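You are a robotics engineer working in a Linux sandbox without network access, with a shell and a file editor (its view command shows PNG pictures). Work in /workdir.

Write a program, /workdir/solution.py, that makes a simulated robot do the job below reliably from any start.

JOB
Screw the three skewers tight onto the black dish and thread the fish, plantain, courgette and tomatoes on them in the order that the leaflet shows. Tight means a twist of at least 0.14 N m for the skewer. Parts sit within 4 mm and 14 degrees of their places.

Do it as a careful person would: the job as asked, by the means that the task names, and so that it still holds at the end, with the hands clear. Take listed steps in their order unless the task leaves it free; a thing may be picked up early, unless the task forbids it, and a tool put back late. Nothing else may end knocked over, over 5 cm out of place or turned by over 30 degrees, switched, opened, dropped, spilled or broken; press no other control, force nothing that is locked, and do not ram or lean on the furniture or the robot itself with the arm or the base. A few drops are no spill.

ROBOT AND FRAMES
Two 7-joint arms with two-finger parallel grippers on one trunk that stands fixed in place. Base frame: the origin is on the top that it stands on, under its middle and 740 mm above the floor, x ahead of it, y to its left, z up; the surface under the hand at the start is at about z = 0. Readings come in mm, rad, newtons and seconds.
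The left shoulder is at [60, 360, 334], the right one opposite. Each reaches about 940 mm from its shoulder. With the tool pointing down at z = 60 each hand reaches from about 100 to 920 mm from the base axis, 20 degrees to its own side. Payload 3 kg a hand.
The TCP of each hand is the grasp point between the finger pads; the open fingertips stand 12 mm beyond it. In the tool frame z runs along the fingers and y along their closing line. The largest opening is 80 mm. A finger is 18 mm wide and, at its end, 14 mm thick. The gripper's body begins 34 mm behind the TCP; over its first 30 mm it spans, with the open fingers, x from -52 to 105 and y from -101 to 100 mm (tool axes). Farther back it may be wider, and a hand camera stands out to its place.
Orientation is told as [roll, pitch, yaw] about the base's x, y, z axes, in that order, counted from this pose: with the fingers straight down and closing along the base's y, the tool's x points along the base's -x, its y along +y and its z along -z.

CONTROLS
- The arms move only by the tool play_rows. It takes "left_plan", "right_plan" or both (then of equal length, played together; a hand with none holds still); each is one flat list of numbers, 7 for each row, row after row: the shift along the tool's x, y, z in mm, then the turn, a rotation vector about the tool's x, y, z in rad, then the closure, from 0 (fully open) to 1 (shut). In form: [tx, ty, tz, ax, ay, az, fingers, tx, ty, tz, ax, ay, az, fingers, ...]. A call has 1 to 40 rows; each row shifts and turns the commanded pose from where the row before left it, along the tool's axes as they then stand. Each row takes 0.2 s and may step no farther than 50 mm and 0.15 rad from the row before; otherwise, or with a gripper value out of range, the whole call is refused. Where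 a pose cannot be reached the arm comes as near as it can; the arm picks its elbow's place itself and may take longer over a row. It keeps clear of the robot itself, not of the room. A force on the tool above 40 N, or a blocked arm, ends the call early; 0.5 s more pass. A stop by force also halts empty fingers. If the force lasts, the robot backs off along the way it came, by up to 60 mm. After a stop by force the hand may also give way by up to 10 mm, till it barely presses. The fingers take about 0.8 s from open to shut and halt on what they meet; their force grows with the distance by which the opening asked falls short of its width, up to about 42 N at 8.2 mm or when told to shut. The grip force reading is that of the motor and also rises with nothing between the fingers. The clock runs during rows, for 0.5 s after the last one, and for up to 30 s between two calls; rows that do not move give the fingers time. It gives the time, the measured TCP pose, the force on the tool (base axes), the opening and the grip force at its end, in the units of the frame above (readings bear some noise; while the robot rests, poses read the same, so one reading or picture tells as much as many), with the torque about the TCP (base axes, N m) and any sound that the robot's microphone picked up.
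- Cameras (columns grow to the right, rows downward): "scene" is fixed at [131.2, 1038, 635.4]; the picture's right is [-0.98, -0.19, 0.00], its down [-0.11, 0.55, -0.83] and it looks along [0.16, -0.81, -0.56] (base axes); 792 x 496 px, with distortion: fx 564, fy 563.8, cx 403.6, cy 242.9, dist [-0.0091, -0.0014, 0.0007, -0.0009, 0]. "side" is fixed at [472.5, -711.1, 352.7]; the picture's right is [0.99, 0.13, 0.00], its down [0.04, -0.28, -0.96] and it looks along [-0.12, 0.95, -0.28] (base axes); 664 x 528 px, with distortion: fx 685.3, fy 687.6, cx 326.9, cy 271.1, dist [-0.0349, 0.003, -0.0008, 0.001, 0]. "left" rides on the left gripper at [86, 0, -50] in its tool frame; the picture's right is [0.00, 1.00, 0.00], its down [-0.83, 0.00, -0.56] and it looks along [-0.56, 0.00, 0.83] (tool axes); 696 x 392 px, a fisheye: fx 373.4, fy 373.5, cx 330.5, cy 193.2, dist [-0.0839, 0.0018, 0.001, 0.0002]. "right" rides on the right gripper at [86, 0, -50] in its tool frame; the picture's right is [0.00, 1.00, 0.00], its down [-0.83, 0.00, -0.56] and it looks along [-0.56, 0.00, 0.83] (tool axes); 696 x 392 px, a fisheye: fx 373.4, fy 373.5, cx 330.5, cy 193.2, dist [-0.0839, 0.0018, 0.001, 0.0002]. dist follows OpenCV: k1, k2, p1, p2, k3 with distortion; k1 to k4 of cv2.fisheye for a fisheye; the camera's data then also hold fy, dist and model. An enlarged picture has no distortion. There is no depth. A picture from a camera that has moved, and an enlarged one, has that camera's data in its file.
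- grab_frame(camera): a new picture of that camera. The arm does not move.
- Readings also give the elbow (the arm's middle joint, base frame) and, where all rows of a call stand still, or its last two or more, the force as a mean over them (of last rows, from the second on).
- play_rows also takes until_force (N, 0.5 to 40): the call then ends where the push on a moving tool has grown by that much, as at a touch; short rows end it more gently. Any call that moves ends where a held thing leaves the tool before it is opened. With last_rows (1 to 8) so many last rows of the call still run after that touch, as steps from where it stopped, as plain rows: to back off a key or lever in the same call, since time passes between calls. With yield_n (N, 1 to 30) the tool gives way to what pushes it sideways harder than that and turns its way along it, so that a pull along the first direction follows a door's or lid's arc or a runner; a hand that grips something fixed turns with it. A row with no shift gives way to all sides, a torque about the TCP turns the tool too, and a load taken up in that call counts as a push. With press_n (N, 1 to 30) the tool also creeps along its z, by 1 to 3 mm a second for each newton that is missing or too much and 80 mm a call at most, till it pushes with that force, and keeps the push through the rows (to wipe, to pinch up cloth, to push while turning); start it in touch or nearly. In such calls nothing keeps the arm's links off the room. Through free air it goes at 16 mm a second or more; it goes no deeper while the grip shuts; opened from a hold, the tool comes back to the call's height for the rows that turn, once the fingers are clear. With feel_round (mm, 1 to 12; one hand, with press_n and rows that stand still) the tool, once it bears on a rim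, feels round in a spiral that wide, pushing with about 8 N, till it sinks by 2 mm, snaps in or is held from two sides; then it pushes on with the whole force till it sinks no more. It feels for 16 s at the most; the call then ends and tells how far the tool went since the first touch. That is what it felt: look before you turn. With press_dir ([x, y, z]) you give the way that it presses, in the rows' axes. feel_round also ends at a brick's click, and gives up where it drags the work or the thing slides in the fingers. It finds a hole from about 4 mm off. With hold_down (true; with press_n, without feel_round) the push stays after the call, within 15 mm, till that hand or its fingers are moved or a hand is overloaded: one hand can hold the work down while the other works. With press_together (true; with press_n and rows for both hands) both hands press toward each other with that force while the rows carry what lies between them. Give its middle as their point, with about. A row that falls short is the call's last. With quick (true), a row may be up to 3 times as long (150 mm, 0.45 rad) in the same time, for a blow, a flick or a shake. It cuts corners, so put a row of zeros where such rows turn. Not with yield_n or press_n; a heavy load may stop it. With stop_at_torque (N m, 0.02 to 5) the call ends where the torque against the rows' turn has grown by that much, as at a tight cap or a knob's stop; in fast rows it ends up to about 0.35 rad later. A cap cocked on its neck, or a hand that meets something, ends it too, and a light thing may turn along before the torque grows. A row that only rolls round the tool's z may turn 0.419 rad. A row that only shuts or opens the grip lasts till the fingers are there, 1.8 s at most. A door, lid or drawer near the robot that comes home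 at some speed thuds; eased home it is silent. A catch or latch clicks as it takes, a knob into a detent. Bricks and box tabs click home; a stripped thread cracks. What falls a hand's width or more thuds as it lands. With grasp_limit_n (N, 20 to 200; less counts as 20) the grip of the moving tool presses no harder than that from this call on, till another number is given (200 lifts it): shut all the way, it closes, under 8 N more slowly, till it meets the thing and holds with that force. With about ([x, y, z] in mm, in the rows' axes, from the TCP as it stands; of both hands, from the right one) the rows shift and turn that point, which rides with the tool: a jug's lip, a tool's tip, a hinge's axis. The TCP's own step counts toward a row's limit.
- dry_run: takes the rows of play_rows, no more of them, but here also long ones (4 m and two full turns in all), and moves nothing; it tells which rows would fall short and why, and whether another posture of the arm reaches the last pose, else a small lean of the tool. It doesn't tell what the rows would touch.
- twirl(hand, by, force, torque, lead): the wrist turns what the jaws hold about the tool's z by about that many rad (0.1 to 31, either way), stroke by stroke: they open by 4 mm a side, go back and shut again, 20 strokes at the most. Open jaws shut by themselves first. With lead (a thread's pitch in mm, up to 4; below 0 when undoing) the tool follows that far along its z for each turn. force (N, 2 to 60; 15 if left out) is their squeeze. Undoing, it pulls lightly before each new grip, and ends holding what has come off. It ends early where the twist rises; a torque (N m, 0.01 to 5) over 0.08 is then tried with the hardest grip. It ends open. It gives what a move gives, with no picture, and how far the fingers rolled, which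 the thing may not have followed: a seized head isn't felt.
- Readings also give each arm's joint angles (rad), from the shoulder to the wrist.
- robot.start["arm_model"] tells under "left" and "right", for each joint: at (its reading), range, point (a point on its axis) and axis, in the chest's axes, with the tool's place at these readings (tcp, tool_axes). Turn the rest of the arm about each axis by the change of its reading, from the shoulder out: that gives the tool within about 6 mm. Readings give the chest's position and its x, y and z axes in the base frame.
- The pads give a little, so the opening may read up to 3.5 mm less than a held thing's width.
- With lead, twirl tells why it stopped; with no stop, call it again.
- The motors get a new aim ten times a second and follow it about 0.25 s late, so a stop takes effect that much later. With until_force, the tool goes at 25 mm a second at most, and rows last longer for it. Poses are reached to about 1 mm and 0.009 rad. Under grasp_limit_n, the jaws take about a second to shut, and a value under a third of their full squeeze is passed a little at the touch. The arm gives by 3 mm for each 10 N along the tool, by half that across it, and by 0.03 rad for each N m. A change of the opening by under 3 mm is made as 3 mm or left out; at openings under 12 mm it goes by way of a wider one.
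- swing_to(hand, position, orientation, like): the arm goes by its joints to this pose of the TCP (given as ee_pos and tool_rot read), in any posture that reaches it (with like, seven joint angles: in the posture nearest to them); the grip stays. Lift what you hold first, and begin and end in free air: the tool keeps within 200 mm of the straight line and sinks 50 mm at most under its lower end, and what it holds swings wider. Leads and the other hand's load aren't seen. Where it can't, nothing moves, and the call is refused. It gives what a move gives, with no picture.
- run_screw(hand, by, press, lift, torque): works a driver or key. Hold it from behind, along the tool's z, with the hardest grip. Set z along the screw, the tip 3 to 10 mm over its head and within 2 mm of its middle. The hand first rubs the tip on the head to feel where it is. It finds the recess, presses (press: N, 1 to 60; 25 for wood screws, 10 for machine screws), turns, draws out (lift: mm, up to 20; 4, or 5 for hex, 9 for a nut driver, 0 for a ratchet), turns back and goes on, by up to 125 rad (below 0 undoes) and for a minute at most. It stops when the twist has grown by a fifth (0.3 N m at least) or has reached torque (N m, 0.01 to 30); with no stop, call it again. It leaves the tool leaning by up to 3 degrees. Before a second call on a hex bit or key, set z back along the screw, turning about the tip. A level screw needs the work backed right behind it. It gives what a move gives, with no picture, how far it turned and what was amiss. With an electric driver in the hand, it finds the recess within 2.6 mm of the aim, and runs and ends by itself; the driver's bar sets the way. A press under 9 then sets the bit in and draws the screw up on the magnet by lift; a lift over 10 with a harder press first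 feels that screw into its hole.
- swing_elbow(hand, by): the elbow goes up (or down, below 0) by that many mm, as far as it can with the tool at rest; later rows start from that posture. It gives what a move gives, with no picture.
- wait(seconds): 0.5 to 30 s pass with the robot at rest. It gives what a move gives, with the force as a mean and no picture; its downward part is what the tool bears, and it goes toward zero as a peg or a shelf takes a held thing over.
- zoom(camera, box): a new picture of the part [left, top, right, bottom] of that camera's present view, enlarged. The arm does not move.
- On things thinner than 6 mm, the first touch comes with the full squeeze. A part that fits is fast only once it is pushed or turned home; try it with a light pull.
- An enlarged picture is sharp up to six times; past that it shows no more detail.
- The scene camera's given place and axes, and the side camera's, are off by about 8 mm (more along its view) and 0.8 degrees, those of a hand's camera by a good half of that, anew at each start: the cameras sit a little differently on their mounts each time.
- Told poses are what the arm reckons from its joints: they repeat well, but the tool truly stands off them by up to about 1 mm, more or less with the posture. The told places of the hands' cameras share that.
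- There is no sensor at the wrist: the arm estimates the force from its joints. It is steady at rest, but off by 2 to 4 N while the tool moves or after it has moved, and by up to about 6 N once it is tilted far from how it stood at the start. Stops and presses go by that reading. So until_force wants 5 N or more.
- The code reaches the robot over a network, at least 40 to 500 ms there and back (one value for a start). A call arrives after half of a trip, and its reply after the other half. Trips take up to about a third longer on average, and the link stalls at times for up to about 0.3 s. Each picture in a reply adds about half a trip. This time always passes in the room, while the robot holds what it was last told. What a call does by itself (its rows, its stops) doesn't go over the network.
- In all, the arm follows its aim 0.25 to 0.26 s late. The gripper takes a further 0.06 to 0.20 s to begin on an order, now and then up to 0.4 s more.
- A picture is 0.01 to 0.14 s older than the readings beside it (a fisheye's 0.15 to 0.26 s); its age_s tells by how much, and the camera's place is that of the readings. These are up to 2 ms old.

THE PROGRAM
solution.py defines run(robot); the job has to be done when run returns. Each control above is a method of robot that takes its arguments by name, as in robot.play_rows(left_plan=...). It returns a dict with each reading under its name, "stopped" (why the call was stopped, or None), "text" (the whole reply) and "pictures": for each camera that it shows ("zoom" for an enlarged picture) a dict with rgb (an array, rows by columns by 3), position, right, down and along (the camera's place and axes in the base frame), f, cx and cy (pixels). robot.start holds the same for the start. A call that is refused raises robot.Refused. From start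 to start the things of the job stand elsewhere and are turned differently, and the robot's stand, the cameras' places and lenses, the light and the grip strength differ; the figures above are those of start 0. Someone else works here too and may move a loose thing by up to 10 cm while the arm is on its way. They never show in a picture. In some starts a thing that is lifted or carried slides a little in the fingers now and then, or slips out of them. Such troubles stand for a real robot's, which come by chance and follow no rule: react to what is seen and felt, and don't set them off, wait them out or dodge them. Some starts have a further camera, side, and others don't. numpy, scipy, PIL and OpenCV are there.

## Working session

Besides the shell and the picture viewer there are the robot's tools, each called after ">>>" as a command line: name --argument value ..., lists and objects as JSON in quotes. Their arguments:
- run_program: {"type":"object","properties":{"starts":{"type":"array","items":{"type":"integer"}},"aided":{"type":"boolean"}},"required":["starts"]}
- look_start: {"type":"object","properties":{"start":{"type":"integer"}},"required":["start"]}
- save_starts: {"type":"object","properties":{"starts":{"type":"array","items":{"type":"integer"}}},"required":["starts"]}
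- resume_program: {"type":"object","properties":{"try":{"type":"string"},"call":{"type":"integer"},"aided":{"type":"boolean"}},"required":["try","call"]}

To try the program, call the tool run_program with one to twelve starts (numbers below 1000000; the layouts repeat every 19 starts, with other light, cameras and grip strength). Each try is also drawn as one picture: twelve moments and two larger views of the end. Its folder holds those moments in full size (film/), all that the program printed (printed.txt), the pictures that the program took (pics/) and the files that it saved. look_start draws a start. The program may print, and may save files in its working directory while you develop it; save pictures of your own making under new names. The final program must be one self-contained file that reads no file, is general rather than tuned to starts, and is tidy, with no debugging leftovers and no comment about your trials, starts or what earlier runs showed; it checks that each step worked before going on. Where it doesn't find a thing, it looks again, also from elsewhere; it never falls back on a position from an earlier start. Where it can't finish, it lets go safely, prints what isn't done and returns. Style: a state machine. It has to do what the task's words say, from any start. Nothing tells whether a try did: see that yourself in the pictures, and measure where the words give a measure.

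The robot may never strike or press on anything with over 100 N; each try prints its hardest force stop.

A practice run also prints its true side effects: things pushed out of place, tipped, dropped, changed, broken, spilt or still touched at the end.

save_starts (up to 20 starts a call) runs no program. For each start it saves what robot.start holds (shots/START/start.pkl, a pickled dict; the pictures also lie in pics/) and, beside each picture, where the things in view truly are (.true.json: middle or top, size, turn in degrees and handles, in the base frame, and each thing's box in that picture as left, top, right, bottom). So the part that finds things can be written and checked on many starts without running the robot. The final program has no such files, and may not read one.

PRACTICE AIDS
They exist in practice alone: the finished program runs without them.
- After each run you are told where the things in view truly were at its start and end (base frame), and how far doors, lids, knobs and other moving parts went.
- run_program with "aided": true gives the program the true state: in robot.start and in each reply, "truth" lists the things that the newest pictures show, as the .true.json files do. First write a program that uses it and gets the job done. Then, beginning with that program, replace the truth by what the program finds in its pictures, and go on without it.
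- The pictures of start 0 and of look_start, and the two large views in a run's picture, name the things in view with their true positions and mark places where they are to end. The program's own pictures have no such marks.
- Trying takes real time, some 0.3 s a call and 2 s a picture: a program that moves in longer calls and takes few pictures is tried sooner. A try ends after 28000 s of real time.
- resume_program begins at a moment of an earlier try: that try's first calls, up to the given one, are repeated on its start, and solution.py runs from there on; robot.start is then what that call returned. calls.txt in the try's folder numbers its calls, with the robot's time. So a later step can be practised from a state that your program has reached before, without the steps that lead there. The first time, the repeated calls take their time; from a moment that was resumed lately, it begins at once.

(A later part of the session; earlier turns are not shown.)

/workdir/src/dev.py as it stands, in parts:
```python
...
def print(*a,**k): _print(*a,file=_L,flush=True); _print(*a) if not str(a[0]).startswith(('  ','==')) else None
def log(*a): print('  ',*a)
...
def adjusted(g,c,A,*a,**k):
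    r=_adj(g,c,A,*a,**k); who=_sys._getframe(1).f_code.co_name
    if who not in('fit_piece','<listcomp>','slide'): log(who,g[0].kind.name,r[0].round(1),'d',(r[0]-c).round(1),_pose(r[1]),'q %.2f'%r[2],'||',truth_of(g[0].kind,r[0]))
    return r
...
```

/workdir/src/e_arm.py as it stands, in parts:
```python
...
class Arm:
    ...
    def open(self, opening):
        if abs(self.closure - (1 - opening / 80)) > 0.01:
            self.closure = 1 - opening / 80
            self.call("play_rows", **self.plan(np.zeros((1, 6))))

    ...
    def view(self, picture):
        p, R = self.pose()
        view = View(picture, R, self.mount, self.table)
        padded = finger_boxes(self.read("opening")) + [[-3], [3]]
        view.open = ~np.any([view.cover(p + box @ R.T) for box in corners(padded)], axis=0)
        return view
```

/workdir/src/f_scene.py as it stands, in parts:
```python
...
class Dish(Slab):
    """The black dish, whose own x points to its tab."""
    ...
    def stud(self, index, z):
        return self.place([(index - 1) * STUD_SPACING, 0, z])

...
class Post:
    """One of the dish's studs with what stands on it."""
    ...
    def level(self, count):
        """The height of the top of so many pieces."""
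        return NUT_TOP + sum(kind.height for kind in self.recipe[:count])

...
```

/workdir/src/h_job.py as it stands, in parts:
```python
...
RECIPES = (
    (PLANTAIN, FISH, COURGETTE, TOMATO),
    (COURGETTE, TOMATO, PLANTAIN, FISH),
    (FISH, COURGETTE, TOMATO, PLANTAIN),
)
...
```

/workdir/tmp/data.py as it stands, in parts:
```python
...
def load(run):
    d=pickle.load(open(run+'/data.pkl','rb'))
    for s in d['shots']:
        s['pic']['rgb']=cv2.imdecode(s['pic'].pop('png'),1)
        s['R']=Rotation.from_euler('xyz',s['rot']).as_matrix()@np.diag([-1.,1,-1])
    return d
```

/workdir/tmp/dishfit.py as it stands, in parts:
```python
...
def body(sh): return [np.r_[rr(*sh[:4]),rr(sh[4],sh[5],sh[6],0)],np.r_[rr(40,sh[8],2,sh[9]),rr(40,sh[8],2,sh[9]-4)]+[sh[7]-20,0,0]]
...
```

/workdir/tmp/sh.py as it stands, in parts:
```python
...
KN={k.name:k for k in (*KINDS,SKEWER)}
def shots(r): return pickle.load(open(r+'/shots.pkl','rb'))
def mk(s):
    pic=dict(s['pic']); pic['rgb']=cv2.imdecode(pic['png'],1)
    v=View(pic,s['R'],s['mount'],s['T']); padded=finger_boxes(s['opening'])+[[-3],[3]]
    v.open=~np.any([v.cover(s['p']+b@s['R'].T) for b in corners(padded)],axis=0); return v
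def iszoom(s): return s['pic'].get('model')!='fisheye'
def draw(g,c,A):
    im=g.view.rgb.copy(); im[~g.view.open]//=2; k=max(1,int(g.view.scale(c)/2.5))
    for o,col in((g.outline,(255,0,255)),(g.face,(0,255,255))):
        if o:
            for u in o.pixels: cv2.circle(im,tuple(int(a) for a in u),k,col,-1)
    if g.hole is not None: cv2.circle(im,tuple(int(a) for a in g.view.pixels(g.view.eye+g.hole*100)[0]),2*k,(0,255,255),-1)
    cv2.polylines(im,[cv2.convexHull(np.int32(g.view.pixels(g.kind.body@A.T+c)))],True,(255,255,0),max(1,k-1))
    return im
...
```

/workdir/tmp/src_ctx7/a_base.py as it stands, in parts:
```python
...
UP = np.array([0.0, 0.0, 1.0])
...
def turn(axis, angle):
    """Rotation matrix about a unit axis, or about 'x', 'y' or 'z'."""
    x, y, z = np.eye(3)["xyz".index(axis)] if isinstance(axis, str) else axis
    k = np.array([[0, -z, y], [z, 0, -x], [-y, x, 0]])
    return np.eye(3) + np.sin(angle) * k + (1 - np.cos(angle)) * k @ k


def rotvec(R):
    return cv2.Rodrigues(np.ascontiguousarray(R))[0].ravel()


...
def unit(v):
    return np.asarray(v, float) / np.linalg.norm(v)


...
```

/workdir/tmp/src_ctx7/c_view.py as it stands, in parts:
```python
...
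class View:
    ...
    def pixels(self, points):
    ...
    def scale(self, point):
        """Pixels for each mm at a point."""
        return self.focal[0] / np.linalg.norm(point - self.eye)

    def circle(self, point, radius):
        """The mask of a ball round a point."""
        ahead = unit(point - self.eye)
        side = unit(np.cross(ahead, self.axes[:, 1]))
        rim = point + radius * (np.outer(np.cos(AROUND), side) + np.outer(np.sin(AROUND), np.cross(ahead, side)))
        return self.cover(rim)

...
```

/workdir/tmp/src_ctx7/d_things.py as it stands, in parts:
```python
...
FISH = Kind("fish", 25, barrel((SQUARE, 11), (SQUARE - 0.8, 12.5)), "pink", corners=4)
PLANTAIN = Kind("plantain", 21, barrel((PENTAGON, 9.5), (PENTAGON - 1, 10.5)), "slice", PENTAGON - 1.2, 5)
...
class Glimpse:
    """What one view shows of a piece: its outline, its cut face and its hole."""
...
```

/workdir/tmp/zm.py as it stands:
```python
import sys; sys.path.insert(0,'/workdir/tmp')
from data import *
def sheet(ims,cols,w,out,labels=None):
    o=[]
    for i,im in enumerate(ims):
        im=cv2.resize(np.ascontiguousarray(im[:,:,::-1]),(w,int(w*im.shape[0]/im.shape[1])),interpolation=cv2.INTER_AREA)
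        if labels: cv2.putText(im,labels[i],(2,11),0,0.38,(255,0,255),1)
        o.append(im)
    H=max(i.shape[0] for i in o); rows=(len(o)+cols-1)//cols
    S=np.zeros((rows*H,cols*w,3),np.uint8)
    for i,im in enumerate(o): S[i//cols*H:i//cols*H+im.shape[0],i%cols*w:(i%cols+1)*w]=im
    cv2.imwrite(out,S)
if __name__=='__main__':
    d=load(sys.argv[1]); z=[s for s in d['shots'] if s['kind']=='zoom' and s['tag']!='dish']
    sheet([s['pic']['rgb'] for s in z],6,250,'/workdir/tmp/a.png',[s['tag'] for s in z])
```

View /workdir/tmp/a.png

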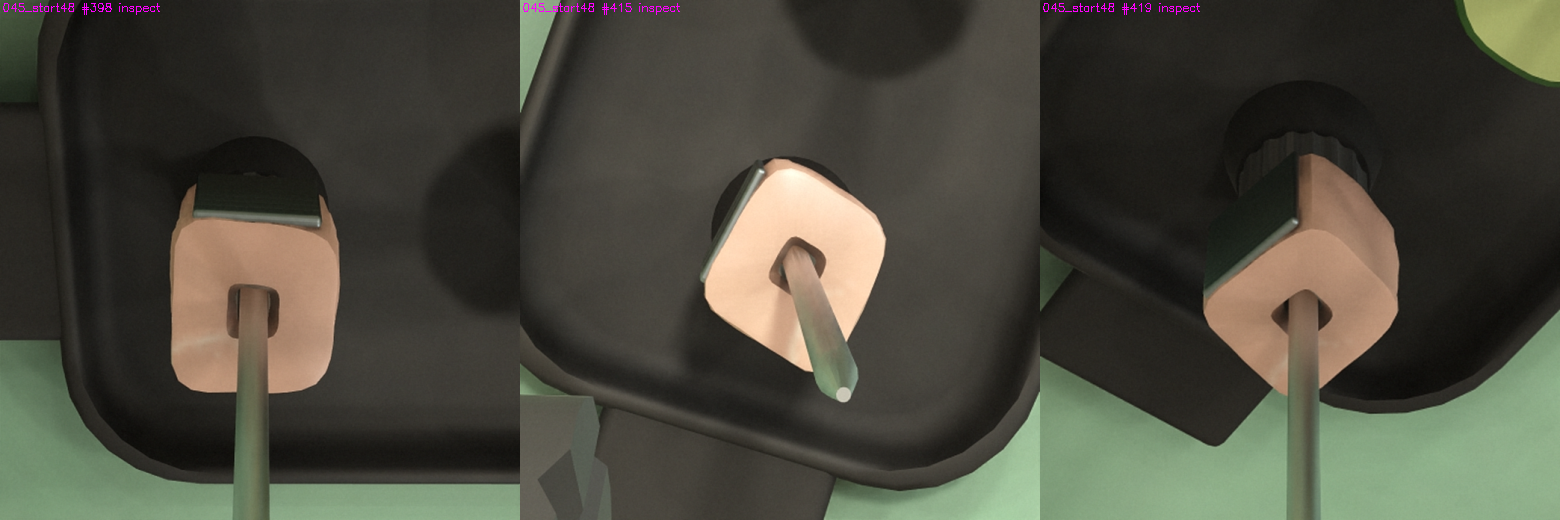

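```bash
cd /workdir/tmp && export OMP_NUM_THREADS=1 && cat > t50.py <<'E'
from sh import *
ims=[];lab=[]
for s in shots('/workdir/runs/045_start48'):
    if s['state']=='inspect' and iszoom(s) and s['kind']=='fish':
        v=mk(s); d=Dish(*s['dish']); post=Post(s['post'][0],RECIPES[s['post'][0]]); h=post.level(s['post'][1])+12.5
        c=d.stud(post.index,h); g=Glimpse(v,FISH,c,14); cc,A,q=adjusted([g],c,d.axes,np.diag([1,1,8]),[0.3*UP])
        ims.append(draw(g,cc,A)); lab.append('%d %.0f q%.2f'%(s['n'],np.degrees(rotvec(A@d.axes.T)[2]),q))
sheet(ims,3,450,'/workdir/tmp/a.png',lab)
E
python t50.py; ls /workdir/runs | awk -F_ '$1>=36' | tr '\n' ' '
```

```text
036_start29 037_start29 038_start39 038_start40 038_start41 038_start42 039_start41 040_start39 041_start43 041_start44 041_start45 041_start46 041_start47 042_start46 043_start3 044_start46 045_start48 045_start51 045_start61 045_start64 046_start48 047_start48 048_start40 048_start44 048_start48 
```

View /workdir/tmp/a.png

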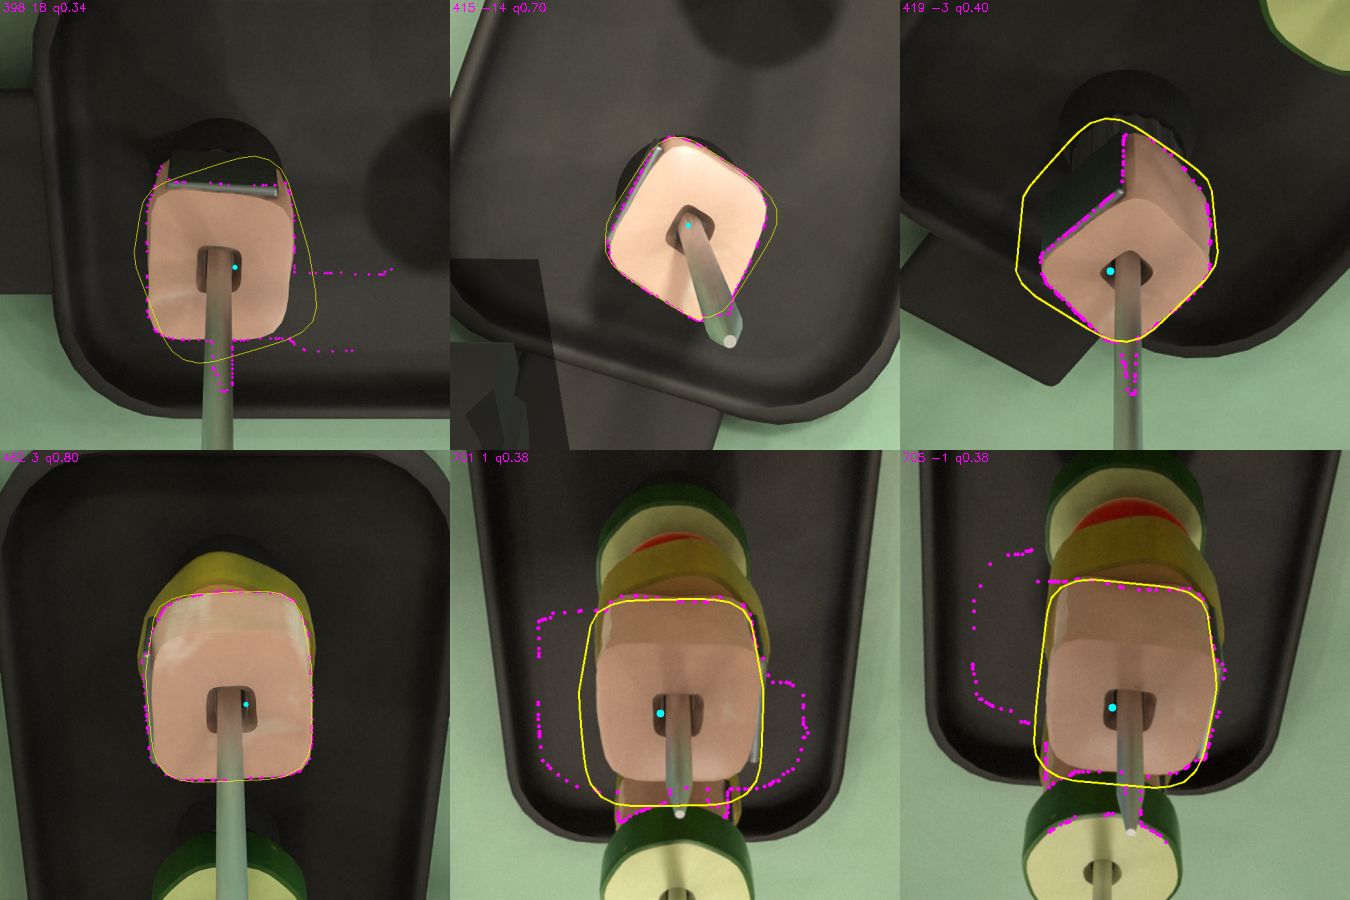

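```bash
cd /workdir/tmp && export OMP_NUM_THREADS=1 && cat > t51.py <<'E'
from sh import *
import os
out=[]
for r in sorted(glob.glob('/workdir/runs/*')):
    if int(os.path.basename(r)[:3])<20 or not os.path.exists(r+'/shots.pkl'): continue
    try: S=shots(r)
    except Exception as e: continue
    for s in S:
        if s['state']=='inspect' and iszoom(s) and s['kind'] in('fish','plantain') and s['truth'] and s['post']:
            d=Dish(*s['dish']); post=Post(s['post'][0],RECIPES[s['post'][0]]); k=KN[s['kind']]; h=post.level(s['post'][1])+k.height/2
            c=d.stud(post.index,h)
            T=[t for t in s['truth'] if s['kind'] in t['name'] and np.linalg.norm(np.array(t['centre'])-c)<8]
            D=[t for t in s['truth'] if 'dish' in t['name']]
            if T: out.append(dict(s,run=os.path.basename(r),c=c,t=T[0],dyaw=D[0]['yaw'] if D else None))
    del S
pickle.dump(out,open('insp.pkl','wb'))
for k in('fish','plantain'):
    per=90 if k=='fish' else 72
    print(k,sorted(int(round((s['t']['yaw']-np.degrees(s['dish'][2])+per/2)%per-per/2)) for s in out if s['kind']==k))
E
python t51.py
```

```text
fish [-17, -14, -12, -12, -6, -6, -5, -5, -5, -4, -3, -3, -3, -3, -3, -2, -2, -2, -2, -2, -2, -2, -2, -2, -2, -2, -2, -2, -2, -1, -1, -1, -1, -1, -1, -1, -1, 0, 0, 0, 0, 0, 0, 0, 1, 1, 2, 2, 3, 4, 5, 6, 8, 13]
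plantain [-36, -36, -36, -20, -10, -5, -4, -3, -3, -3, -3, -2, -2, -2, -1, -1, -1, -1, -1, -1, -1, -1, 0, 0, 0, 0, 0, 0, 0, 0, 0, 1, 1, 1, 1, 1, 1, 1, 1, 1, 2, 2, 2, 2, 2, 3, 5]
```

```bash
cd /workdir/tmp && export OMP_NUM_THREADS=1 && cat > t52.py <<'E'
from sh import *
import d_things
S=pickle.load(open('insp.pkl','rb'))
def edges(v,c,d,kind):
    # top view of the upper face
    g=np.arange(-26,26,0.25); X,Y=np.meshgrid(g,g); P=c+kind.height/2*UP+np.stack([X,Y,0*X],-1).reshape(-1,3)@d.axes.T
    uv=np.float32(v.pixels(P)).reshape(len(g),len(g),2)
    rgb=cv2.GaussianBlur(v.rgb.astype(np.float32),(0,0),0.15*v.scale(c))
    im=np.log(cv2.remap(rgb,uv,None,1)+15); op=cv2.remap(np.uint8(v.open),uv,None,0)
    im=cv2.GaussianBlur(im,(0,0),1.5)
    gx,gy=cv2.Sobel(im,-1,1,0),cv2.Sobel(im,-1,0,1)
    z=((gx+1j*gy)**2).sum(-1); return X,Y,im,z,op
res={}
ims=[];lab=[]
for s in S:
    k=KN[s['kind']]; per=360/k.corners; v=mk(s); d=Dish(*s['dish']); c=s['c']
    t=(s['t']['yaw']+180*(s['t']['tilt']>90 or abs((s['t']['yaw']-np.degrees(s['dish'][2])+180)%360-180)>170 and False)-np.degrees(s['dish'][2])+per/2)%per-per/2
    if k is PLANTAIN and abs(t)>30: t=(t+36+36)%72-36
    g=Glimpse(v,k,c,14); cc,A,q=adjusted([g],c,d.axes,np.diag([1,1,8]),[0.3*UP]); a=np.degrees(rotvec(A@d.axes.T)[2])
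    cc2,A2,q2=adjusted([g],c,d.axes,np.diag([1,1,0.5]),[0.3*UP]); a2=np.degrees(rotvec(A2@d.axes.T)[2])
    v2=copy.copy(v); v2.masks=dict(v.masks); v2.masks['fish']=v.masks['flesh']
    g=Glimpse(v2,k,c,14); cc3,A3,q3=adjusted([g],c,d.axes,np.diag([1,1,8]),[0.3*UP]); a3=np.degrees(rotvec(A3@d.axes.T)[2])
    X,Y,im,z,op=edges(v,c,d,k)
    # template search: edge strength along the straight middles of the sides
    best=[]
    rad={FISH:15.5,PLANTAIN:18.5}[k]
    angs=np.radians(np.arange(-per/2,per/2,1.0)); sc=[]
    for an in angs:
        tot=0
        for i in range(k.corners):
            n=an-np.pi/2+(i+0.5*(k is PLANTAIN))*2*np.pi/k.corners; N=np.array([np.cos(n),np.sin(n)]); Tn=np.array([-N[1],N[0]])
            pts=(np.arange(rad-3.5,rad+3.5,0.25)[:,None,None]*N+np.arange(-8,8.1,1)[None,:,None]*Tn+26)*4
            w=ndimage.map_coordinates(np.maximum((z*np.exp(-2j*n)).real,0)**0.5*op,[pts[...,1],pts[...,0]],order=1)
            tot+=np.sqrt(w).mean(1).max()**2
        sc.append(tot)
    a4=np.degrees(angs[np.argmax(sc)])
    res.setdefault(k.name,[]).append((a-t,a2-t,a3-t,a4-t,q,q3,t))
for k,r in res.items():
    r=np.array(r); print(k,len(r))
    for i in range(4): print(i,'rms %.1f'%np.sqrt((r[:,i]**2).mean()),np.sort(abs(r[:,i]))[-8:].round())
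    print('q',np.sort(r[:,4])[:8],np.sort(r[:,5])[:8])
E
python t52.py
```

```text
plantain 47
0 rms 8.0 [ 2.  2.  2.  2.  2. 31. 31. 32.]
1 rms 8.2 [ 2.  2.  2.  3.  3. 32. 32. 32.]
2 rms 8.0 [ 2.  2.  2.  2.  2. 31. 31. 32.]
3 rms 9.0 [ 2.  2.  2.  3.  3. 34. 34. 36.]
q [0.61 0.62 0.63 0.68 0.76 0.78 0.78 0.78] [0.61 0.62 0.63 0.68 0.76 0.78 0.78 0.78]
fish 54
0 rms 3.6 [ 2.  3.  4.  4.  4.  5. 10. 22.]
1 rms 3.0 [ 2.  2.  3.  4.  4.  9. 10. 14.]
2 rms 2.4 [ 2.  2.  2.  2.  4.  6.  8. 11.]
3 rms 1.3 [2. 2. 2. 2. 2. 2. 3. 3.]
q [0.34 0.38 0.38 0.4  0.43 0.46 0.5  0.52] [0.39 0.45 0.51 0.52 0.54 0.55 0.56 0.61]
```

```bash
cd /workdir/tmp && export OMP_NUM_THREADS=1 && cat > t53.py <<'E'
from sh import *
S=pickle.load(open('insp.pkl','rb'))
def askew(view, kind, centre, axes, var):
    half = 180 // kind.corners
    side = kind.body[:, 1].max() + np.arange(-5, 2.6, 0.5)[:, None] + 1j * np.linspace(-8, 8, 17)
    flat = np.exp(1j * np.radians(np.arange(360) + 90 - half))[:, None, None] * side
    points = centre + np.stack([flat.real, flat.imag, np.full(flat.shape, kind.height / 2)], -1) @ axes.T
    colours = np.log(cv2.GaussianBlur(view.rgb.astype(np.float32), (0, 0), var[0] * view.scale(centre)) + 15)
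    samples = cv2.remap(colours, np.float32(view.pixels(points)).reshape(360, -1, 2), None, 1)
    steps = np.linalg.norm(np.diff(samples.reshape(*flat.shape, 3), axis=1), axis=3)
    edges = (steps**var[1]).mean(axis=2).max(axis=1)**var[2]
    return np.radians(edges.reshape(kind.corners, -1).sum(axis=0).argmax() - half)
res={}
V=[(0.4,0.5,2),(0.25,0.5,2),(0.25,0.5,1),(0.25,1,1),(0.25,1,0.5),(0.4,0.5,1)]
for s in S:
    k=KN[s['kind']]; per=360/k.corners; v=mk(s); d=Dish(*s['dish']); c=s['c']
    t=s['t']['yaw']-np.degrees(s['dish'][2])
    res.setdefault(k.name,[]).append([(np.degrees(askew(v,k,c,d.axes,var))-t+per/2)%per-per/2 for var in V])
    if abs((t+per/2)%per-per/2)>30: print(s['run'],s['n'],s['t']['tilt'],res[k.name][-1])
for k,r in res.items():
    r=np.array(r); print(k,len(r))
    for i in range(len(V)): print(V[i],'rms %.1f'%np.sqrt((r[:,i]**2).mean()),np.sort(abs(r[:,i]))[-8:].round())
E
python t53.py
```

```text
041_start46 585 0 [np.float64(-0.4035752577021299), np.float64(-0.4035752577021299), np.float64(-0.4035752577021299), np.float64(-0.4035752577021299), np.float64(-0.4035752577021299), np.float64(0.5964247422978701)]
041_start46 588 0 [np.float64(-0.4035752577021299), np.float64(0.5964247422978701), np.float64(0.5964247422978701), np.float64(-0.4035752577021299), np.float64(-0.4035752577021299), np.float64(0.5964247422978701)]
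041_start46 591 0 [np.float64(-0.4035752577021299), np.float64(-0.4035752577021299), np.float64(0.5964247422978701), np.float64(-0.4035752577021299), np.float64(-0.4035752577021299), np.float64(-0.4035752577021299)]
plantain 47
(0.4, 0.5, 2) rms 2.1 [ 2.  2.  2.  2.  2.  2.  3. 11.]
(0.25, 0.5, 2) rms 2.0 [ 2.  2.  2.  2.  2.  3.  3. 11.]
(0.25, 0.5, 1) rms 1.9 [ 2.  2.  2.  2.  2.  3.  3. 10.]
(0.25, 1, 1) rms 4.5 [ 2.  2.  2.  3.  3.  3. 11. 28.]
(0.25, 1, 0.5) rms 2.0 [ 2.  2.  2.  2.  3.  3.  3. 10.]
(0.4, 0.5, 1) rms 1.4 [2. 2. 2. 2. 2. 3. 3. 3.]
fish 54
(0.4, 0.5, 2) rms 1.1 [2. 2. 2. 2. 2. 2. 2. 3.]
(0.25, 0.5, 2) rms 1.2 [2. 2. 2. 2. 2. 2. 3. 4.]
(0.25, 0.5, 1) rms 1.1 [2. 2. 2. 2. 2. 2. 2. 3.]
(0.25, 1, 1) rms 1.2 [2. 2. 2. 2. 2. 3. 3. 3.]
(0.25, 1, 0.5) rms 1.0 [1. 2. 2. 2. 2. 2. 2. 3.]
(0.4, 0.5, 1) rms 1.0 [2. 2. 2. 2. 2. 2. 2. 3.]
```

```bash
cd /workdir && tmp/f 041_start46 545 600 | head -60
```

```text
== #547 t=941 locate left 'plantain', [196, 13, 18], 1
 fit 2 [196.5 13.2 11.7] tilt 2 yaw 16 q 0.88 || err [-0.5 0.2 0.7] tilt 0 yaw 159.0
== #556 t=951 pick left 'plantain', [197, 13, 11], 1
 descent left [197 13 17] yaw -89 lean 0 roll -0 [-0, 0, 6], [-0, -0, -1]
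 pick plantain [196.2 13.7 10.5] d [-0.4 0.7 0 ] tilt 0 yaw 16 q 0.86 || err [-0.8 0.7 -0.5] tilt 0 yaw 159.0
 #564 {'lim': 20} [197.0, 13.1, 16.3] op 37.4 19.5 
== #566 t=966 carry left 'plantain', [196, 13, 11], 1
 descent left [360 -95 134] yaw -45 lean -0 roll -0 [0.2, 0 , 5.8], [-0, -0, -1]
== #568 t=968 align left 'plantain', [196, 13, 11], 1
== #574 t=972 thread left 'plantain', [196, 13, 11], 1
 #578 {'uf': 6} [359.6, -96.8, 168.3] op 37.4 19.8 
 depth 11.0 off [-0.7 -0.5] 
 #579 {'uf': 6} [360.0, -96.9, 133.1] op 37.4 18.9 
 depth 46.2 off [-0.3 -0.6] 
== #582 t=986 inspect left 'plantain', [196, 13, 11], 1
 inspect plantain [360 -94.8 94.1] d [-0.2 1.3 2.1] tilt 0 yaw -53 q 0.87 || err [-1 1.2 2.1] tilt 0 yaw 168.0
 TRUTH inspect [[362.0, -108.0, 15.0], -84.0, 0, [361.0, -96.0, 92.0], 168.0, 0, [361.0, -96.0, 67.0], 101.0, 0, [361.0, -95.0, 45.0], -166.0, 0, [361
== #586 t=987 straighten left 'plantain', [196, 13, 11], 1
 no descent
== #586 t=987 inspect left 'plantain', [196, 13, 11], 1
 inspect plantain [360 -94.9 94 ] d [-0.1 1.2 2 ] tilt 0 yaw -52 q 0.86 || err [-1 1.1 2 ] tilt 0 yaw 168.0
 TRUTH inspect [[362.0, -108.0, 15.0], -84.0, 0, [361.0, -96.0, 92.0], 168.0, 0, [361.0, -96.0, 67.0], 101.0, 0, [361.0, -95.0, 45.0], -166.0, 0, [361
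== #589 t=987 straighten left 'plantain', [196, 13, 11], 1
 no descent
== #589 t=987 inspect left 'plantain', [196, 13, 11], 1
 inspect plantain [360.1 -94.9 93.9] d [-0.1 1.2 1.9] tilt 0 yaw -53 q 0.87 || err [-0.9 1.1 1.9] tilt 0 yaw 168.0
 TRUTH inspect [[362.0, -108.0, 15.0], -84.0, 0, [361.0, -96.0, 92.0], 168.0, 0, [361.0, -96.0, 67.0], 101.0, 0, [361.0, -95.0, 45.0], -166.0, 0, [361
== #593 t=994 locate right 'tomato', [311, -370, 30], 2
 fit 2 [311.3 -369 27.3] tilt 1 yaw 39 q 0.83 || err [0.3 -1 1.3] tilt 0 yaw -125.0
```

```bash
cd /workdir/tmp && export OMP_NUM_THREADS=1 && cat > t54.py <<'E'
from sh import *
import os
for r in sorted(glob.glob('/workdir/runs/*')):
    if int(os.path.basename(r)[:3])<20 or not os.path.exists(r+'/shots.pkl'): continue
    try: S=shots(r)
    except Exception as e: continue
    last=None
    for s in S:
        if s['kind'] not in('fish','plantain') or not s['truth'] or not s['post']: continue
        k=KN[s['kind']]; per=360/k.corners; w=lambda a:int(round((a+per/2)%per-per/2))
        if s['state']=='align' and s['held']:
            c=s['p']+s['R']@s['held'][0]; A=s['R']@s['held'][1]
            T=[t for t in s['truth'] if s['kind'] in t['name'] and np.linalg.norm(np.array(t['centre'])-c)<12]
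            if T: last=(w(T[0]['yaw']-np.degrees(np.arctan2(A[1,0],A[0,0]))),T[0]['tilt'],(np.array(T[0]['centre'])-c).round(),round(np.degrees(np.arcsin(s['R'][2,0]))))
        if s['state']=='inspect' and last:
            d=Dish(*s['dish']); post=Post(s['post'][0],RECIPES[s['post'][0]]); c=d.stud(post.index,post.level(s['post'][1])+k.height/2)
            T=[t for t in s['truth'] if s['kind'] in t['name'] and np.linalg.norm(np.array(t['centre'])-c)<8]
            if T:
                e=w(T[0]['yaw']-np.degrees(s['dish'][2])); N=globals().get('N',0)+1
                if abs(e)>4 or abs(last[0])>4: print(os.path.basename(r),s['n'],k.name,s['post'],'held',last,'after',e)
            last=None
    del S
print(N)
E
python t54.py; grep -c straighten /workdir/runs/0[34]*/log.txt | grep -v ':0'
```

```text
029_start21 523 fish (2, 0) held (-1, 0, array([0., 1., 0.]), 15) after 8
031_start3 317 plantain (0, 0) held (1, 0, array([ 0., -1.,  0.]), 0) after 5
033_start24 559 fish (0, 1) held (0, 0, array([-0.,  0.,  1.]), 0) after 5
033_start25 491 fish (2, 0) held (-1, 0, array([ 0., -1.,  0.]), 0) after 6
038_start39 317 plantain (0, 0) held (-1, 0, array([-0.,  0., -1.]), 30) after -20
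038_start39 393 fish (2, 0) held (-1, 0, array([ 1.,  0., -0.]), 0) after -5
041_start45 711 fish (1, 3) held (-3, 4, array([-0., -1., -1.]), -15) after -5
041_start46 403 fish (2, 0) held (-1, 0, array([ 0., -0.,  0.]), 0) after -17
041_start46 584 plantain (1, 2) held (-1, 0, array([ 1., -0.,  1.]), 0) after -36
041_start47 467 fish (2, 0) held (-1, 0, array([ 1., -0.,  0.]), 0) after -14
045_start48 356 plantain (0, 0) held (1, 1, array([ 1.,  0., -1.]), -15) after -5
045_start51 418 fish (2, 0) held (-1, 0, array([ 0., -1.,  0.]), 0) after 13
045_start61 361 fish (2, 0) held (-1, 0, array([-0., -1.,  0.]), 0) after -6
045_start64 345 fish (2, 0) held (0, 0, array([-0., -0.,  0.]), 15) after -5
88
/workdir/runs/040_start39/log.txt:1
/workdir/runs/041_start46/log.txt:3
/workdir/runs/041_start47/log.txt:1
/workdir/runs/045_start48/log.txt:1
/workdir/runs/045_start51/log.txt:1
```

```bash
cd /workdir/tmp && export OMP_NUM_THREADS=1 && cat > t55.py <<'E'
from sh import *
import os
out=[]
for r in sorted(glob.glob('/workdir/runs/*')):
    if int(os.path.basename(r)[:3])<28 or not os.path.exists(r+'/shots.pkl'): continue
    try: S=shots(r)
    except Exception as e: continue
    for s in S:
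        if s['kind']!='fish' or not s['truth']: continue
        if s['state']=='locate' and iszoom(s) or s['state']=='pick': c=s['thing'][0]
        elif s['state']=='align' and s['held']: c=s['p']+s['R']@s['held'][0]
        else: continue
        T=[t for t in s['truth'] if 'fish' in t['name'] and np.linalg.norm(np.array(t['centre'])-c)<15 and t['tilt']<3]
        if T: out.append(dict(s,run=os.path.basename(r),t=T[0]))
    del S
pickle.dump(out,open('fishset.pkl','wb')); print(len(out))
E
python t55.py; cat > t56.py <<'E'
from sh import *
import d_things
S=pickle.load(open('fishset.pkl','rb'))+[s for s in pickle.load(open('insp.pkl','rb')) if s['kind']=='fish']
res={}
for s in S:
    v=mk(s); c=np.array(s['t']['centre'],float); A=turn('z',np.radians(s['t']['yaw'])); row=[]
    for dim in (0,0.4,0.5,2):
        v2=copy.copy(v); v2.masks=dict(v.masks); inside=v.circle(c,FISH.reach+12)&v.open
        light=v.rgb[...,0]*(v.masks['fish']&inside)
        v2.masks['fish']=v.masks['flesh']|v.masks['fish']&(light>dim*np.percentile(light[inside],95))
        g=Glimpse(v2,FISH,c,12); cc,AA,q=adjusted([g],c,A,3*np.eye(3)[:2],[0.1*UP]); row.append((q,np.linalg.norm(cc-c),abs(np.degrees(rotvec(AA@A.T)[2]))))
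    res.setdefault(s['state'],[]).append(row)
for k,r in res.items():
    r=np.array(r); print(k,len(r))
    for i in range(4): print(i,'q %.2f'%r[:,i,0].mean(),np.sort(r[:,i,0])[:4],'d %.2f'%r[:,i,1].mean(),np.sort(r[:,i,1])[-4:],'yaw',np.sort(r[:,i,2])[-4:].round())
E
python t56.py
```

```text
638
locate 421
0 q 0.84 [0.55 0.56 0.61 0.62] d 1.14 [2.63 2.76 2.93 3.1 ] yaw [ 3.  4.  4. 10.]
1 q 0.83 [0.49 0.5  0.5  0.51] d 1.17 [2.7  2.77 2.92 3.12] yaw [11. 12. 13. 13.]
2 q 0.82 [0.5  0.5  0.51 0.52] d 1.18 [2.64 2.72 3.09 3.16] yaw [ 6.  7. 11. 13.]
3 q 0.80 [0.47 0.5  0.51 0.51] d 1.15 [2.65 2.7  2.78 3.4 ] yaw [4. 4. 4. 4.]
pick 95
0 q 0.84 [0.53 0.62 0.63 0.65] d 1.10 [1.84 2.11 2.36 2.48] yaw [2. 2. 2. 3.]
1 q 0.84 [0.49 0.65 0.65 0.65] d 1.09 [2.11 2.12 2.25 2.36] yaw [2. 2. 2. 3.]
2 q 0.83 [0.54 0.61 0.63 0.64] d 1.03 [1.9  2.05 2.18 2.27] yaw [2. 2. 3. 3.]
3 q 0.79 [0.59 0.61 0.62 0.65] d 1.04 [2.11 2.18 2.23 2.37] yaw [2. 2. 2. 2.]
align 122
0 q 0.60 [0. 0. 0. 0.] d 4.67 [18.32 18.76 25.86 26.76] yaw [28. 29. 34. 34.]
1 q 0.63 [0. 0. 0. 0.] d 3.58 [18.32 18.76 27.25 27.33] yaw [34. 34. 35. 35.]
2 q 0.62 [0. 0. 0. 0.] d 3.39 [18.32 18.76 19.53 26.87] yaw [34. 34. 35. 35.]
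3 q 0.71 [0. 0. 0. 0.] d 2.26 [17.99 18.83 19.61 20.07] yaw [24. 27. 29. 30.]
inspect 54
0 q 0.66 [0.29 0.31 0.33 0.36] d 1.44 [3.15 3.38 5.17 5.5 ] yaw [ 5.  6.  9. 12.]
1 q 0.69 [0.37 0.42 0.44 0.45] d 1.34 [2.7  2.83 2.99 4.66] yaw [ 4.  4.  9. 12.]
2 q 0.71 [0.36 0.45 0.46 0.51] d 1.28 [2.54 2.58 3.01 4.62] yaw [ 2.  3.  7. 12.]
3 q 0.73 [0.39 0.42 0.48 0.49] d 1.21 [2.56 2.8  3.21 4.49] yaw [2. 2. 3. 7.]
```

```bash
cd /workdir/tmp && export OMP_NUM_THREADS=1 && cat > t57.py <<'E'
from sh import *
S=[s for s in pickle.load(open('fishset.pkl','rb')) if s['state']=='align']
R=[]
for s in S:
    v=mk(s); c=s['p']+s['R']@s['held'][0]; A=s['R']@s['held'][1]
    v.masks['fish']=v.masks['flesh']
    across=unit(np.cross(c-v.eye,s['R'][:,1]))
    g=Glimpse(v,FISH,c,14); cc,AA,q=adjusted([g],c,A,[4*across,s['R'][:,1]])
    R.append((q,(cc-c)@across,s,g,cc,AA))
print(np.sort([r[1] for r in R]).round(1)); print(np.sort([r[0] for r in R])[:20])
R.sort(key=lambda r:r[0])
sheet([draw(r[3],r[4],r[5]) for r in R[:24:2]],3,520,'/workdir/tmp/a.png',['%s %d q%.2f %.1f'%(r[2]['run'],r[2]['n'],r[0],r[1]) for r in R[:24:2]])
E
python t57.py
```

```text
[-4.6 -2.5 -1.1 -1.1 -1.  -1.  -1.  -1.  -1.  -1.  -0.9 -0.8 -0.8 -0.8 -0.8 -0.8 -0.8 -0.8 -0.7 -0.7 -0.7 -0.7 -0.7 -0.7 -0.7 -0.7 -0.7 -0.7 -0.7 -0.7 -0.6 -0.6 -0.6 -0.6 -0.6 -0.6 -0.6 -0.5 -0.5
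 -0.5 -0.5 -0.5 -0.4 -0.4 -0.4 -0.4 -0.3 -0.3 -0.3 -0.3 -0.3 -0.2 -0.2 -0.2 -0.2 -0.1 -0.1 -0.1 -0.  -0.   0.   0.   0.   0.   0.   0.   0.   0.   0.   0.   0.1  0.1  0.1  0.1  0.1  0.2  0.2  0.2
  0.2  0.3  0.3  0.3  0.3  0.3  0.3  0.3  0.4  0.4  0.4  0.4  0.4  0.4  0.5  0.6  0.6  0.7  0.7  0.7  0.8  0.8  1.   1.   1.3  1.4  1.5  1.6  1.8  2.4  3.   7.1  7.8  8.3 14.1 14.4 14.6 15.  18.5
 18.7 18.8 18.8 19.1 19.4]
[0.   0.   0.   0.   0.   0.   0.   0.   0.21 0.21 0.3  0.31 0.32 0.32 0.33 0.33 0.34 0.35 0.38 0.39]
```

View /workdir/tmp/a.png

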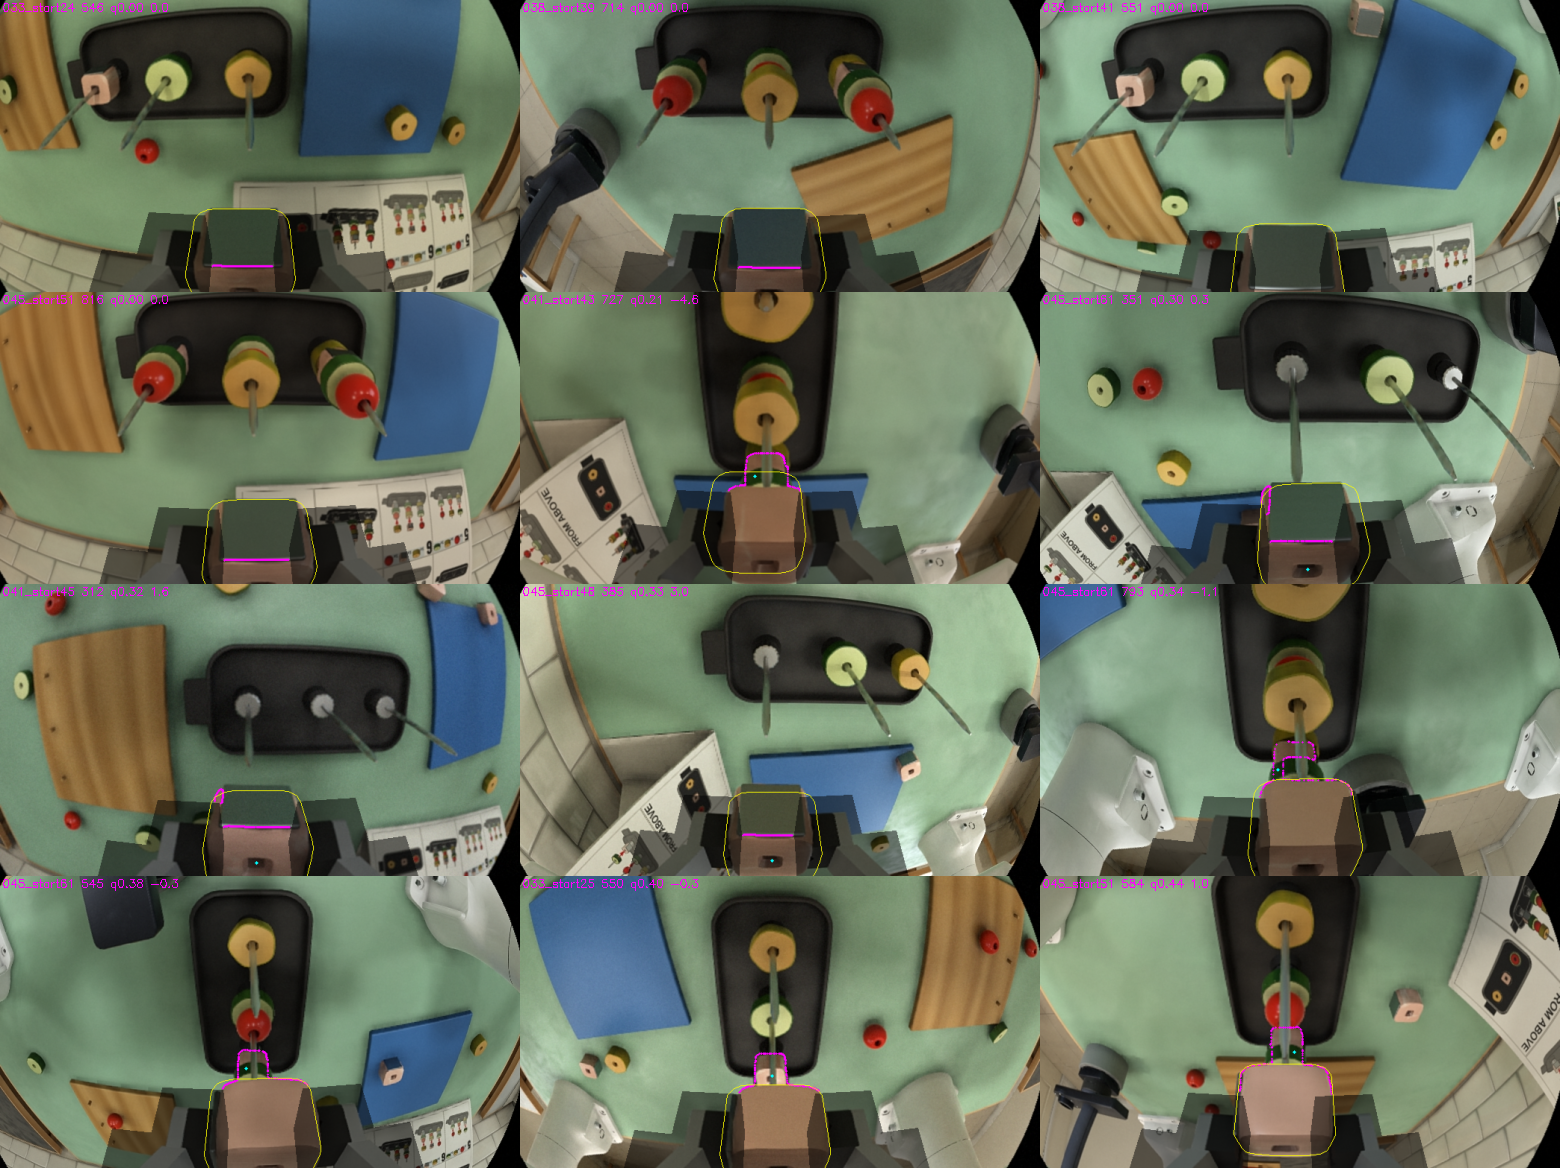

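```bash
cd /workdir && ls tmp/*.txt tmp/e*.py 2>/dev/null | tail -20; for r in 046_start48 047_start48 048_start40 048_start44 048_start48; do echo $r; head -c 1500 runs/$r/log.txt; done; tail -30 solution.py | head -28
```

```text
tmp/e1.py
tmp/e10.py
tmp/e11.py
tmp/e2.py
tmp/e3.py
tmp/e4.py
tmp/e5.py
tmp/e6.py
tmp/e7.py
tmp/e8.py
tmp/e9.py
tmp/ed.py
tmp/ed1.py
tmp/ed2.py
tmp/ed3.py
tmp/ed4.py
tmp/o1.txt
tmp/p1.txt
046_start48
047_start48
   #11 play_rows {'grasp_limit_n': 20} [342.4, 119.2, 30.2] F [-0.5, -0.8, -1.1] Tz -0.12 op 29.2 18.2  
   #17 play_rows {'grasp_limit_n': 20} [342.4, 119.3, 30.3] F [-0.5, -0.9, -1.0] Tz -0.12 op 29.0 18.1  
   #21 play_rows {'grasp_limit_n': 20} [342.4, 119.4, 30.2] F [-0.5, -0.7, -1.0] Tz -0.13 op 28.9 18.7  
   #36 play_rows {'grasp_limit_n': 20} [343.2, 119.2, 30.5] F [0.3, -0.2, -2.6] Tz -0.4 op 30.0 20.5  
   #47 play_rows {'grasp_limit_n': 20} [343.4, 118.9, 30.7] F [-0.2, 0.2, -0.8] Tz -0.31 op 29.0 17.9  
048_start40
== #0 t=0 cpu=1 start left 
== #2 t=3 cpu=1 survey left 
   dish [354.21 -99.94   1.59] d [0.21 3.06 0.02] q 0.19
   dish [353.89 -80.7    4.74] d [-0.11  4.3   0.03] q 0.29
   calibrated right [ 2.72 -2.28 -2.29] [-0.22 -0.11 -0.2 ] swell -0.48 [355.52 -80.14   4.73] [([355.0, -92.0, 15.0], -89.0)]
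   calibrated left [ 1.19 -0.78  3.78] [ 0.27 -0.28 -0.41] swell -0.81 [354.71 -79.13   4.73] [([355.0, -92.0, 15.0], -89.0)]
   [('fish', 328, 205), ('fish', 456, -82), ('fish', 480, 36), ('plan', 527, -138), ('plan', 228, -18), ('cour', 228, -104), ('toma', 502, -231), ('skew', 359, -469), ('skew', 285, -457), ('plan', 458, 296), ('toma', 495, -489), ('toma', 484, -377), ('skew', 431, -481), ('cour', 426, -545), ('cour', 186, -402)]
   fit 2 [328.9 203.6  23.7] tilt 6 yaw 29 q 0.85 || err [-0.1 -1.4 -1.3] tilt 0 yaw -153.0
   resting_pose fish [328.8 204.4  24.5] d [-0.   0.8  0. ] tilt 0 yaw 29 q 0.83 || err [-0.2 -0.6 -0.5] tilt 0 yaw -153.0
   descent left [329. 204.  31.] yaw -61 lean 15 roll -0 (array([-1.6,  0. ,  5.8]), array([ 0.26,  0.  , -0.97]))
   #79 play_rows {'until_force': 8} [328.9, 204.7, 31.0] F [1.5, -2.7, 1.2] Tz 0.14 op 49.0 0.1  
   #80 play_rows {'grasp_limit_n': 20} [328.9, 204.6, 31.2] F [1.4, -2.8, 1.5] Tz 0.14 op 31.0 18.5  
   #83 play_rows {'grasp_limit_n': 20} [328.9, 204.6, 31.1] F [1.4, -2.7, 1.4] Tz 0.14 op 31.0 19.1  
   #86 play_rows {'grasp_limit_n': 25} [328.9, 204.6, 31.1] F [1.4, -2.7, 1.5] Tz 0.15 op 30.6 24.4  
   #89 play_rows {'grasp_l048_start44
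== #0 t=0 cpu=1 start left 
== #2 t=3 cpu=1 survey left 
   dish [284.44 -83.33   3.09] d [-1.03 -0.88 -0.  ] q 0.31
   dish [276.27 -82.81   6.23] d [ 8.78 -1.22 -0.01] q 0.21
   calibrated right [0.42 1.87 2.67] [ 0.13 -0.6   0.13] swell -0.80 [289.61 -83.47   3.09] [([278.0, -83.0, 15.0], 177.0)]
   REFUSED swing_to it found no way there; nothing moved [ 190. -830.  400.]
   calibrated left [ 0.76  3.17 -1.22] [ 0.01 -0.63 -0.09] swell -1.49 [289.74 -83.48   3.09] [([278.0, -83.0, 15.0], 177.0)]
   [('fish', 466, 40), ('plan', 415, 225), ('skew', 355, -447), ('plan', 527, -83), ('cour', 438, -214), ('toma', 380, -372), ('skew', 280, -446), ('fish', 195, 50), ('plan', 203, 157), ('cour', 517, -301), ('toma', 385, -516), ('skew', 428, -446), ('fish', 186, 223), ('toma', 233, -215), ('cour', 213, -486)]
   fit 2 [468.7  39.6  23.4] tilt 6 yaw 112 q 0.85 || err [ 0.7  0.6 -1.6] tilt 0 yaw -69.0
   resting_pose fish [467.9  39.9  24.5] d [-0.8  0.3  0. ] tilt 0 yaw 112 q 0.82 || err [-0.1  0.9 -0.5] tilt 0 yaw -69.0
   descent left [468.  40.  31.] yaw 22 lean -0 roll -0 (array([ 0., -0.,  6.]), array([-0.,  0., -1.]))
   #80 play_rows {'until_force': 8} [468.2, 39.9, 30.1] F [0.8, 0.8, -0.8] Tz 0.09 op 49.0 0.1  
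   #81 play_rows {'grasp_limit_n': 20} [468.2, 39.9, 30.3] F [0.6, 1.0, -0.7] Tz 0.09 op 31.2 20.2  
   #84 play_rows {'grasp_limit_n': 20} [468.5, 40.7, 30.2] F [0.3, -0.2, -0.9] Tz 0.07 op 31.2 19.8  
   #87 play_rows {'grasp_limit_n': 25} [468.5, 40.6, 30.7] F [-0.048_start48
== #0 t=0 cpu=1 start left 
== #2 t=3 cpu=1 survey left 
   dish [ 400.19 -105.66    3.05] d [-4.46 -2.81 -0.01] q 0.17
   dish [ 385.72 -104.35    6.2 ] d [-0.98 -2.93 -0.  ] q 0.22
   calibrated right [ 4.51 -1.08 -1.84] [-0.04 -0.3  -0.17] swell -0.75 [ 382.35 -106.36    6.2 ] [([395.0, -107.0, 15.0], -5.0)]
   calibrated left [ 6.24 -0.37 -3.07] [0.27 0.17 0.09] swell -1.53 [ 382.19 -105.19    6.2 ] [([395.0, -107.0, 15.0], -5.0)]
   [('fish', 341, 120), ('fish', 431, 181), ('cour', 383, -233), ('skew', 316, -456), ('fish', 264, 65), ('plan', 432, 270), ('skew', 389, -458), ('cour', 467, -494), ('toma', 366, -534), ('skew', 242, -456), ('plan', 254, 312), ('plan', 192, 239), ('cour', 524, -266), ('toma', 182, -404), ('toma', 501, -329)]
   fit 2 [341.4 119.7  25.1] tilt 4 yaw 12 q 0.90 || err [-1.6 -0.3  0.1] tilt 0 yaw 11.0
   resting_pose fish [341.8 119.7  24.5] d [0.4 0.1 0. ] tilt 0 yaw 12 q 0.84 || err [-1.2 -0.3 -0.5] tilt 0 yaw 11.0
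   fit 3 [341.4 119.8  25.7] tilt 3 yaw 12 q 0.82 || err [-1.6 -0.2  0.7] tilt 0 yaw 11.0
   resting_pose fish [341.5 119.8  24.5] d [0.1 0.  0. ] tilt 0 yaw 13 q 0.74 || err [-1.5 -0.2 -0.5] tilt 0 yaw 11.0
   descent left [341. 120.  28.] yaw 13 lean 0 roll 0 (array([-0.,  0.,  3.]), array([-0., -0., -1.]))
   #83 play_rows {'until_force': 8} [341.6, 119.7, 27.1] F [-0.3, -0.2, -0.4] Tz 0.1 op 49.0 0.0  
   #84 play_rows {'grasp_limit_n': 20} [341.7, 119.7, 27.5] F [-0.2, -0.3, -0.3] Tz 0.08 op 30.3 17.2  
   #87 play_rows {'grasp_li        D['state']=name
        with open('st_%04d_%s.pkl'%(D['n'],name),'wb') as o: _P(o).dump(s)
        print('== #%d t=%.0f cpu=%.0f %s %s %s'%(D['n'],D['time'],_t.process_time(),name,s.arm.side,(s.thing.kind.name,s.thing.centre.round(),s.post and s.post.index) if s.thing else ''),flush=True)
        r=f(s)
        if name in('tighten','inspect'): peek(s,name)
        if name=='survey': log([(t.kind.name[:4],*t.centre[:2].round().astype(int).tolist()) for t in s.scene.loose])
        return r
    g.__name__=name; setattr(Job,name,g)
for _n in [n for n in 'start survey choose locate pick miss make_room carry align set_down seat screw tighten thread inspect straighten recover finish report push_down raise_skewer review'.split() if hasattr(Job,n)]: _wrap(_n)
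def run(robot):
    D['robot']=robot=Proxy(robot)
    try:
        if RESUME:
            job=_U(open(RESUME,'rb')).load(); n,state=os.path.basename(RESUME)[3:-4].split('_',1); D['n']=int(n)
        else: job,state=Job(robot),'start'
        if RESUME: _sys.path.insert(0,'/workdir/tmp'); __import__('up').upgrade(job)
        D['job']=job; job.run(getattr(job,state))
    finally: pickle.dump(D['shots'],open('shots.pkl','wb'))
def run(robot):
    D['robot']=robot=Proxy(robot); job=Job(robot); D['job']=job; job.start(); job.survey()
    for th in list(job.scene.loose):
        if th.kind in(SKEWER,TOMATO): continue
        try:
            job.thing=th; job.post=None; job.use(job.arms[int(th.centre[1]<0)]); job.measure(th)
            if not job.begin(job.with_either_arm(lambda arm:grasps(arm,th),th)): continue
            arm=job.arm; g=job.descent; arm.move(g.ready,g.R); job.lower(step=5); o=[]
            for f in (20,20,25,30,36,200,20):
                arm.shut(f); arm.call('wait',seconds=1); o.append('%.1f/%.0f'%(arm.read('opening'),arm.read('gripper_force'))); arm.open(g.opening)head: cannot open 'runs/046_start48/log.txt' for reading: No such file or directory
```

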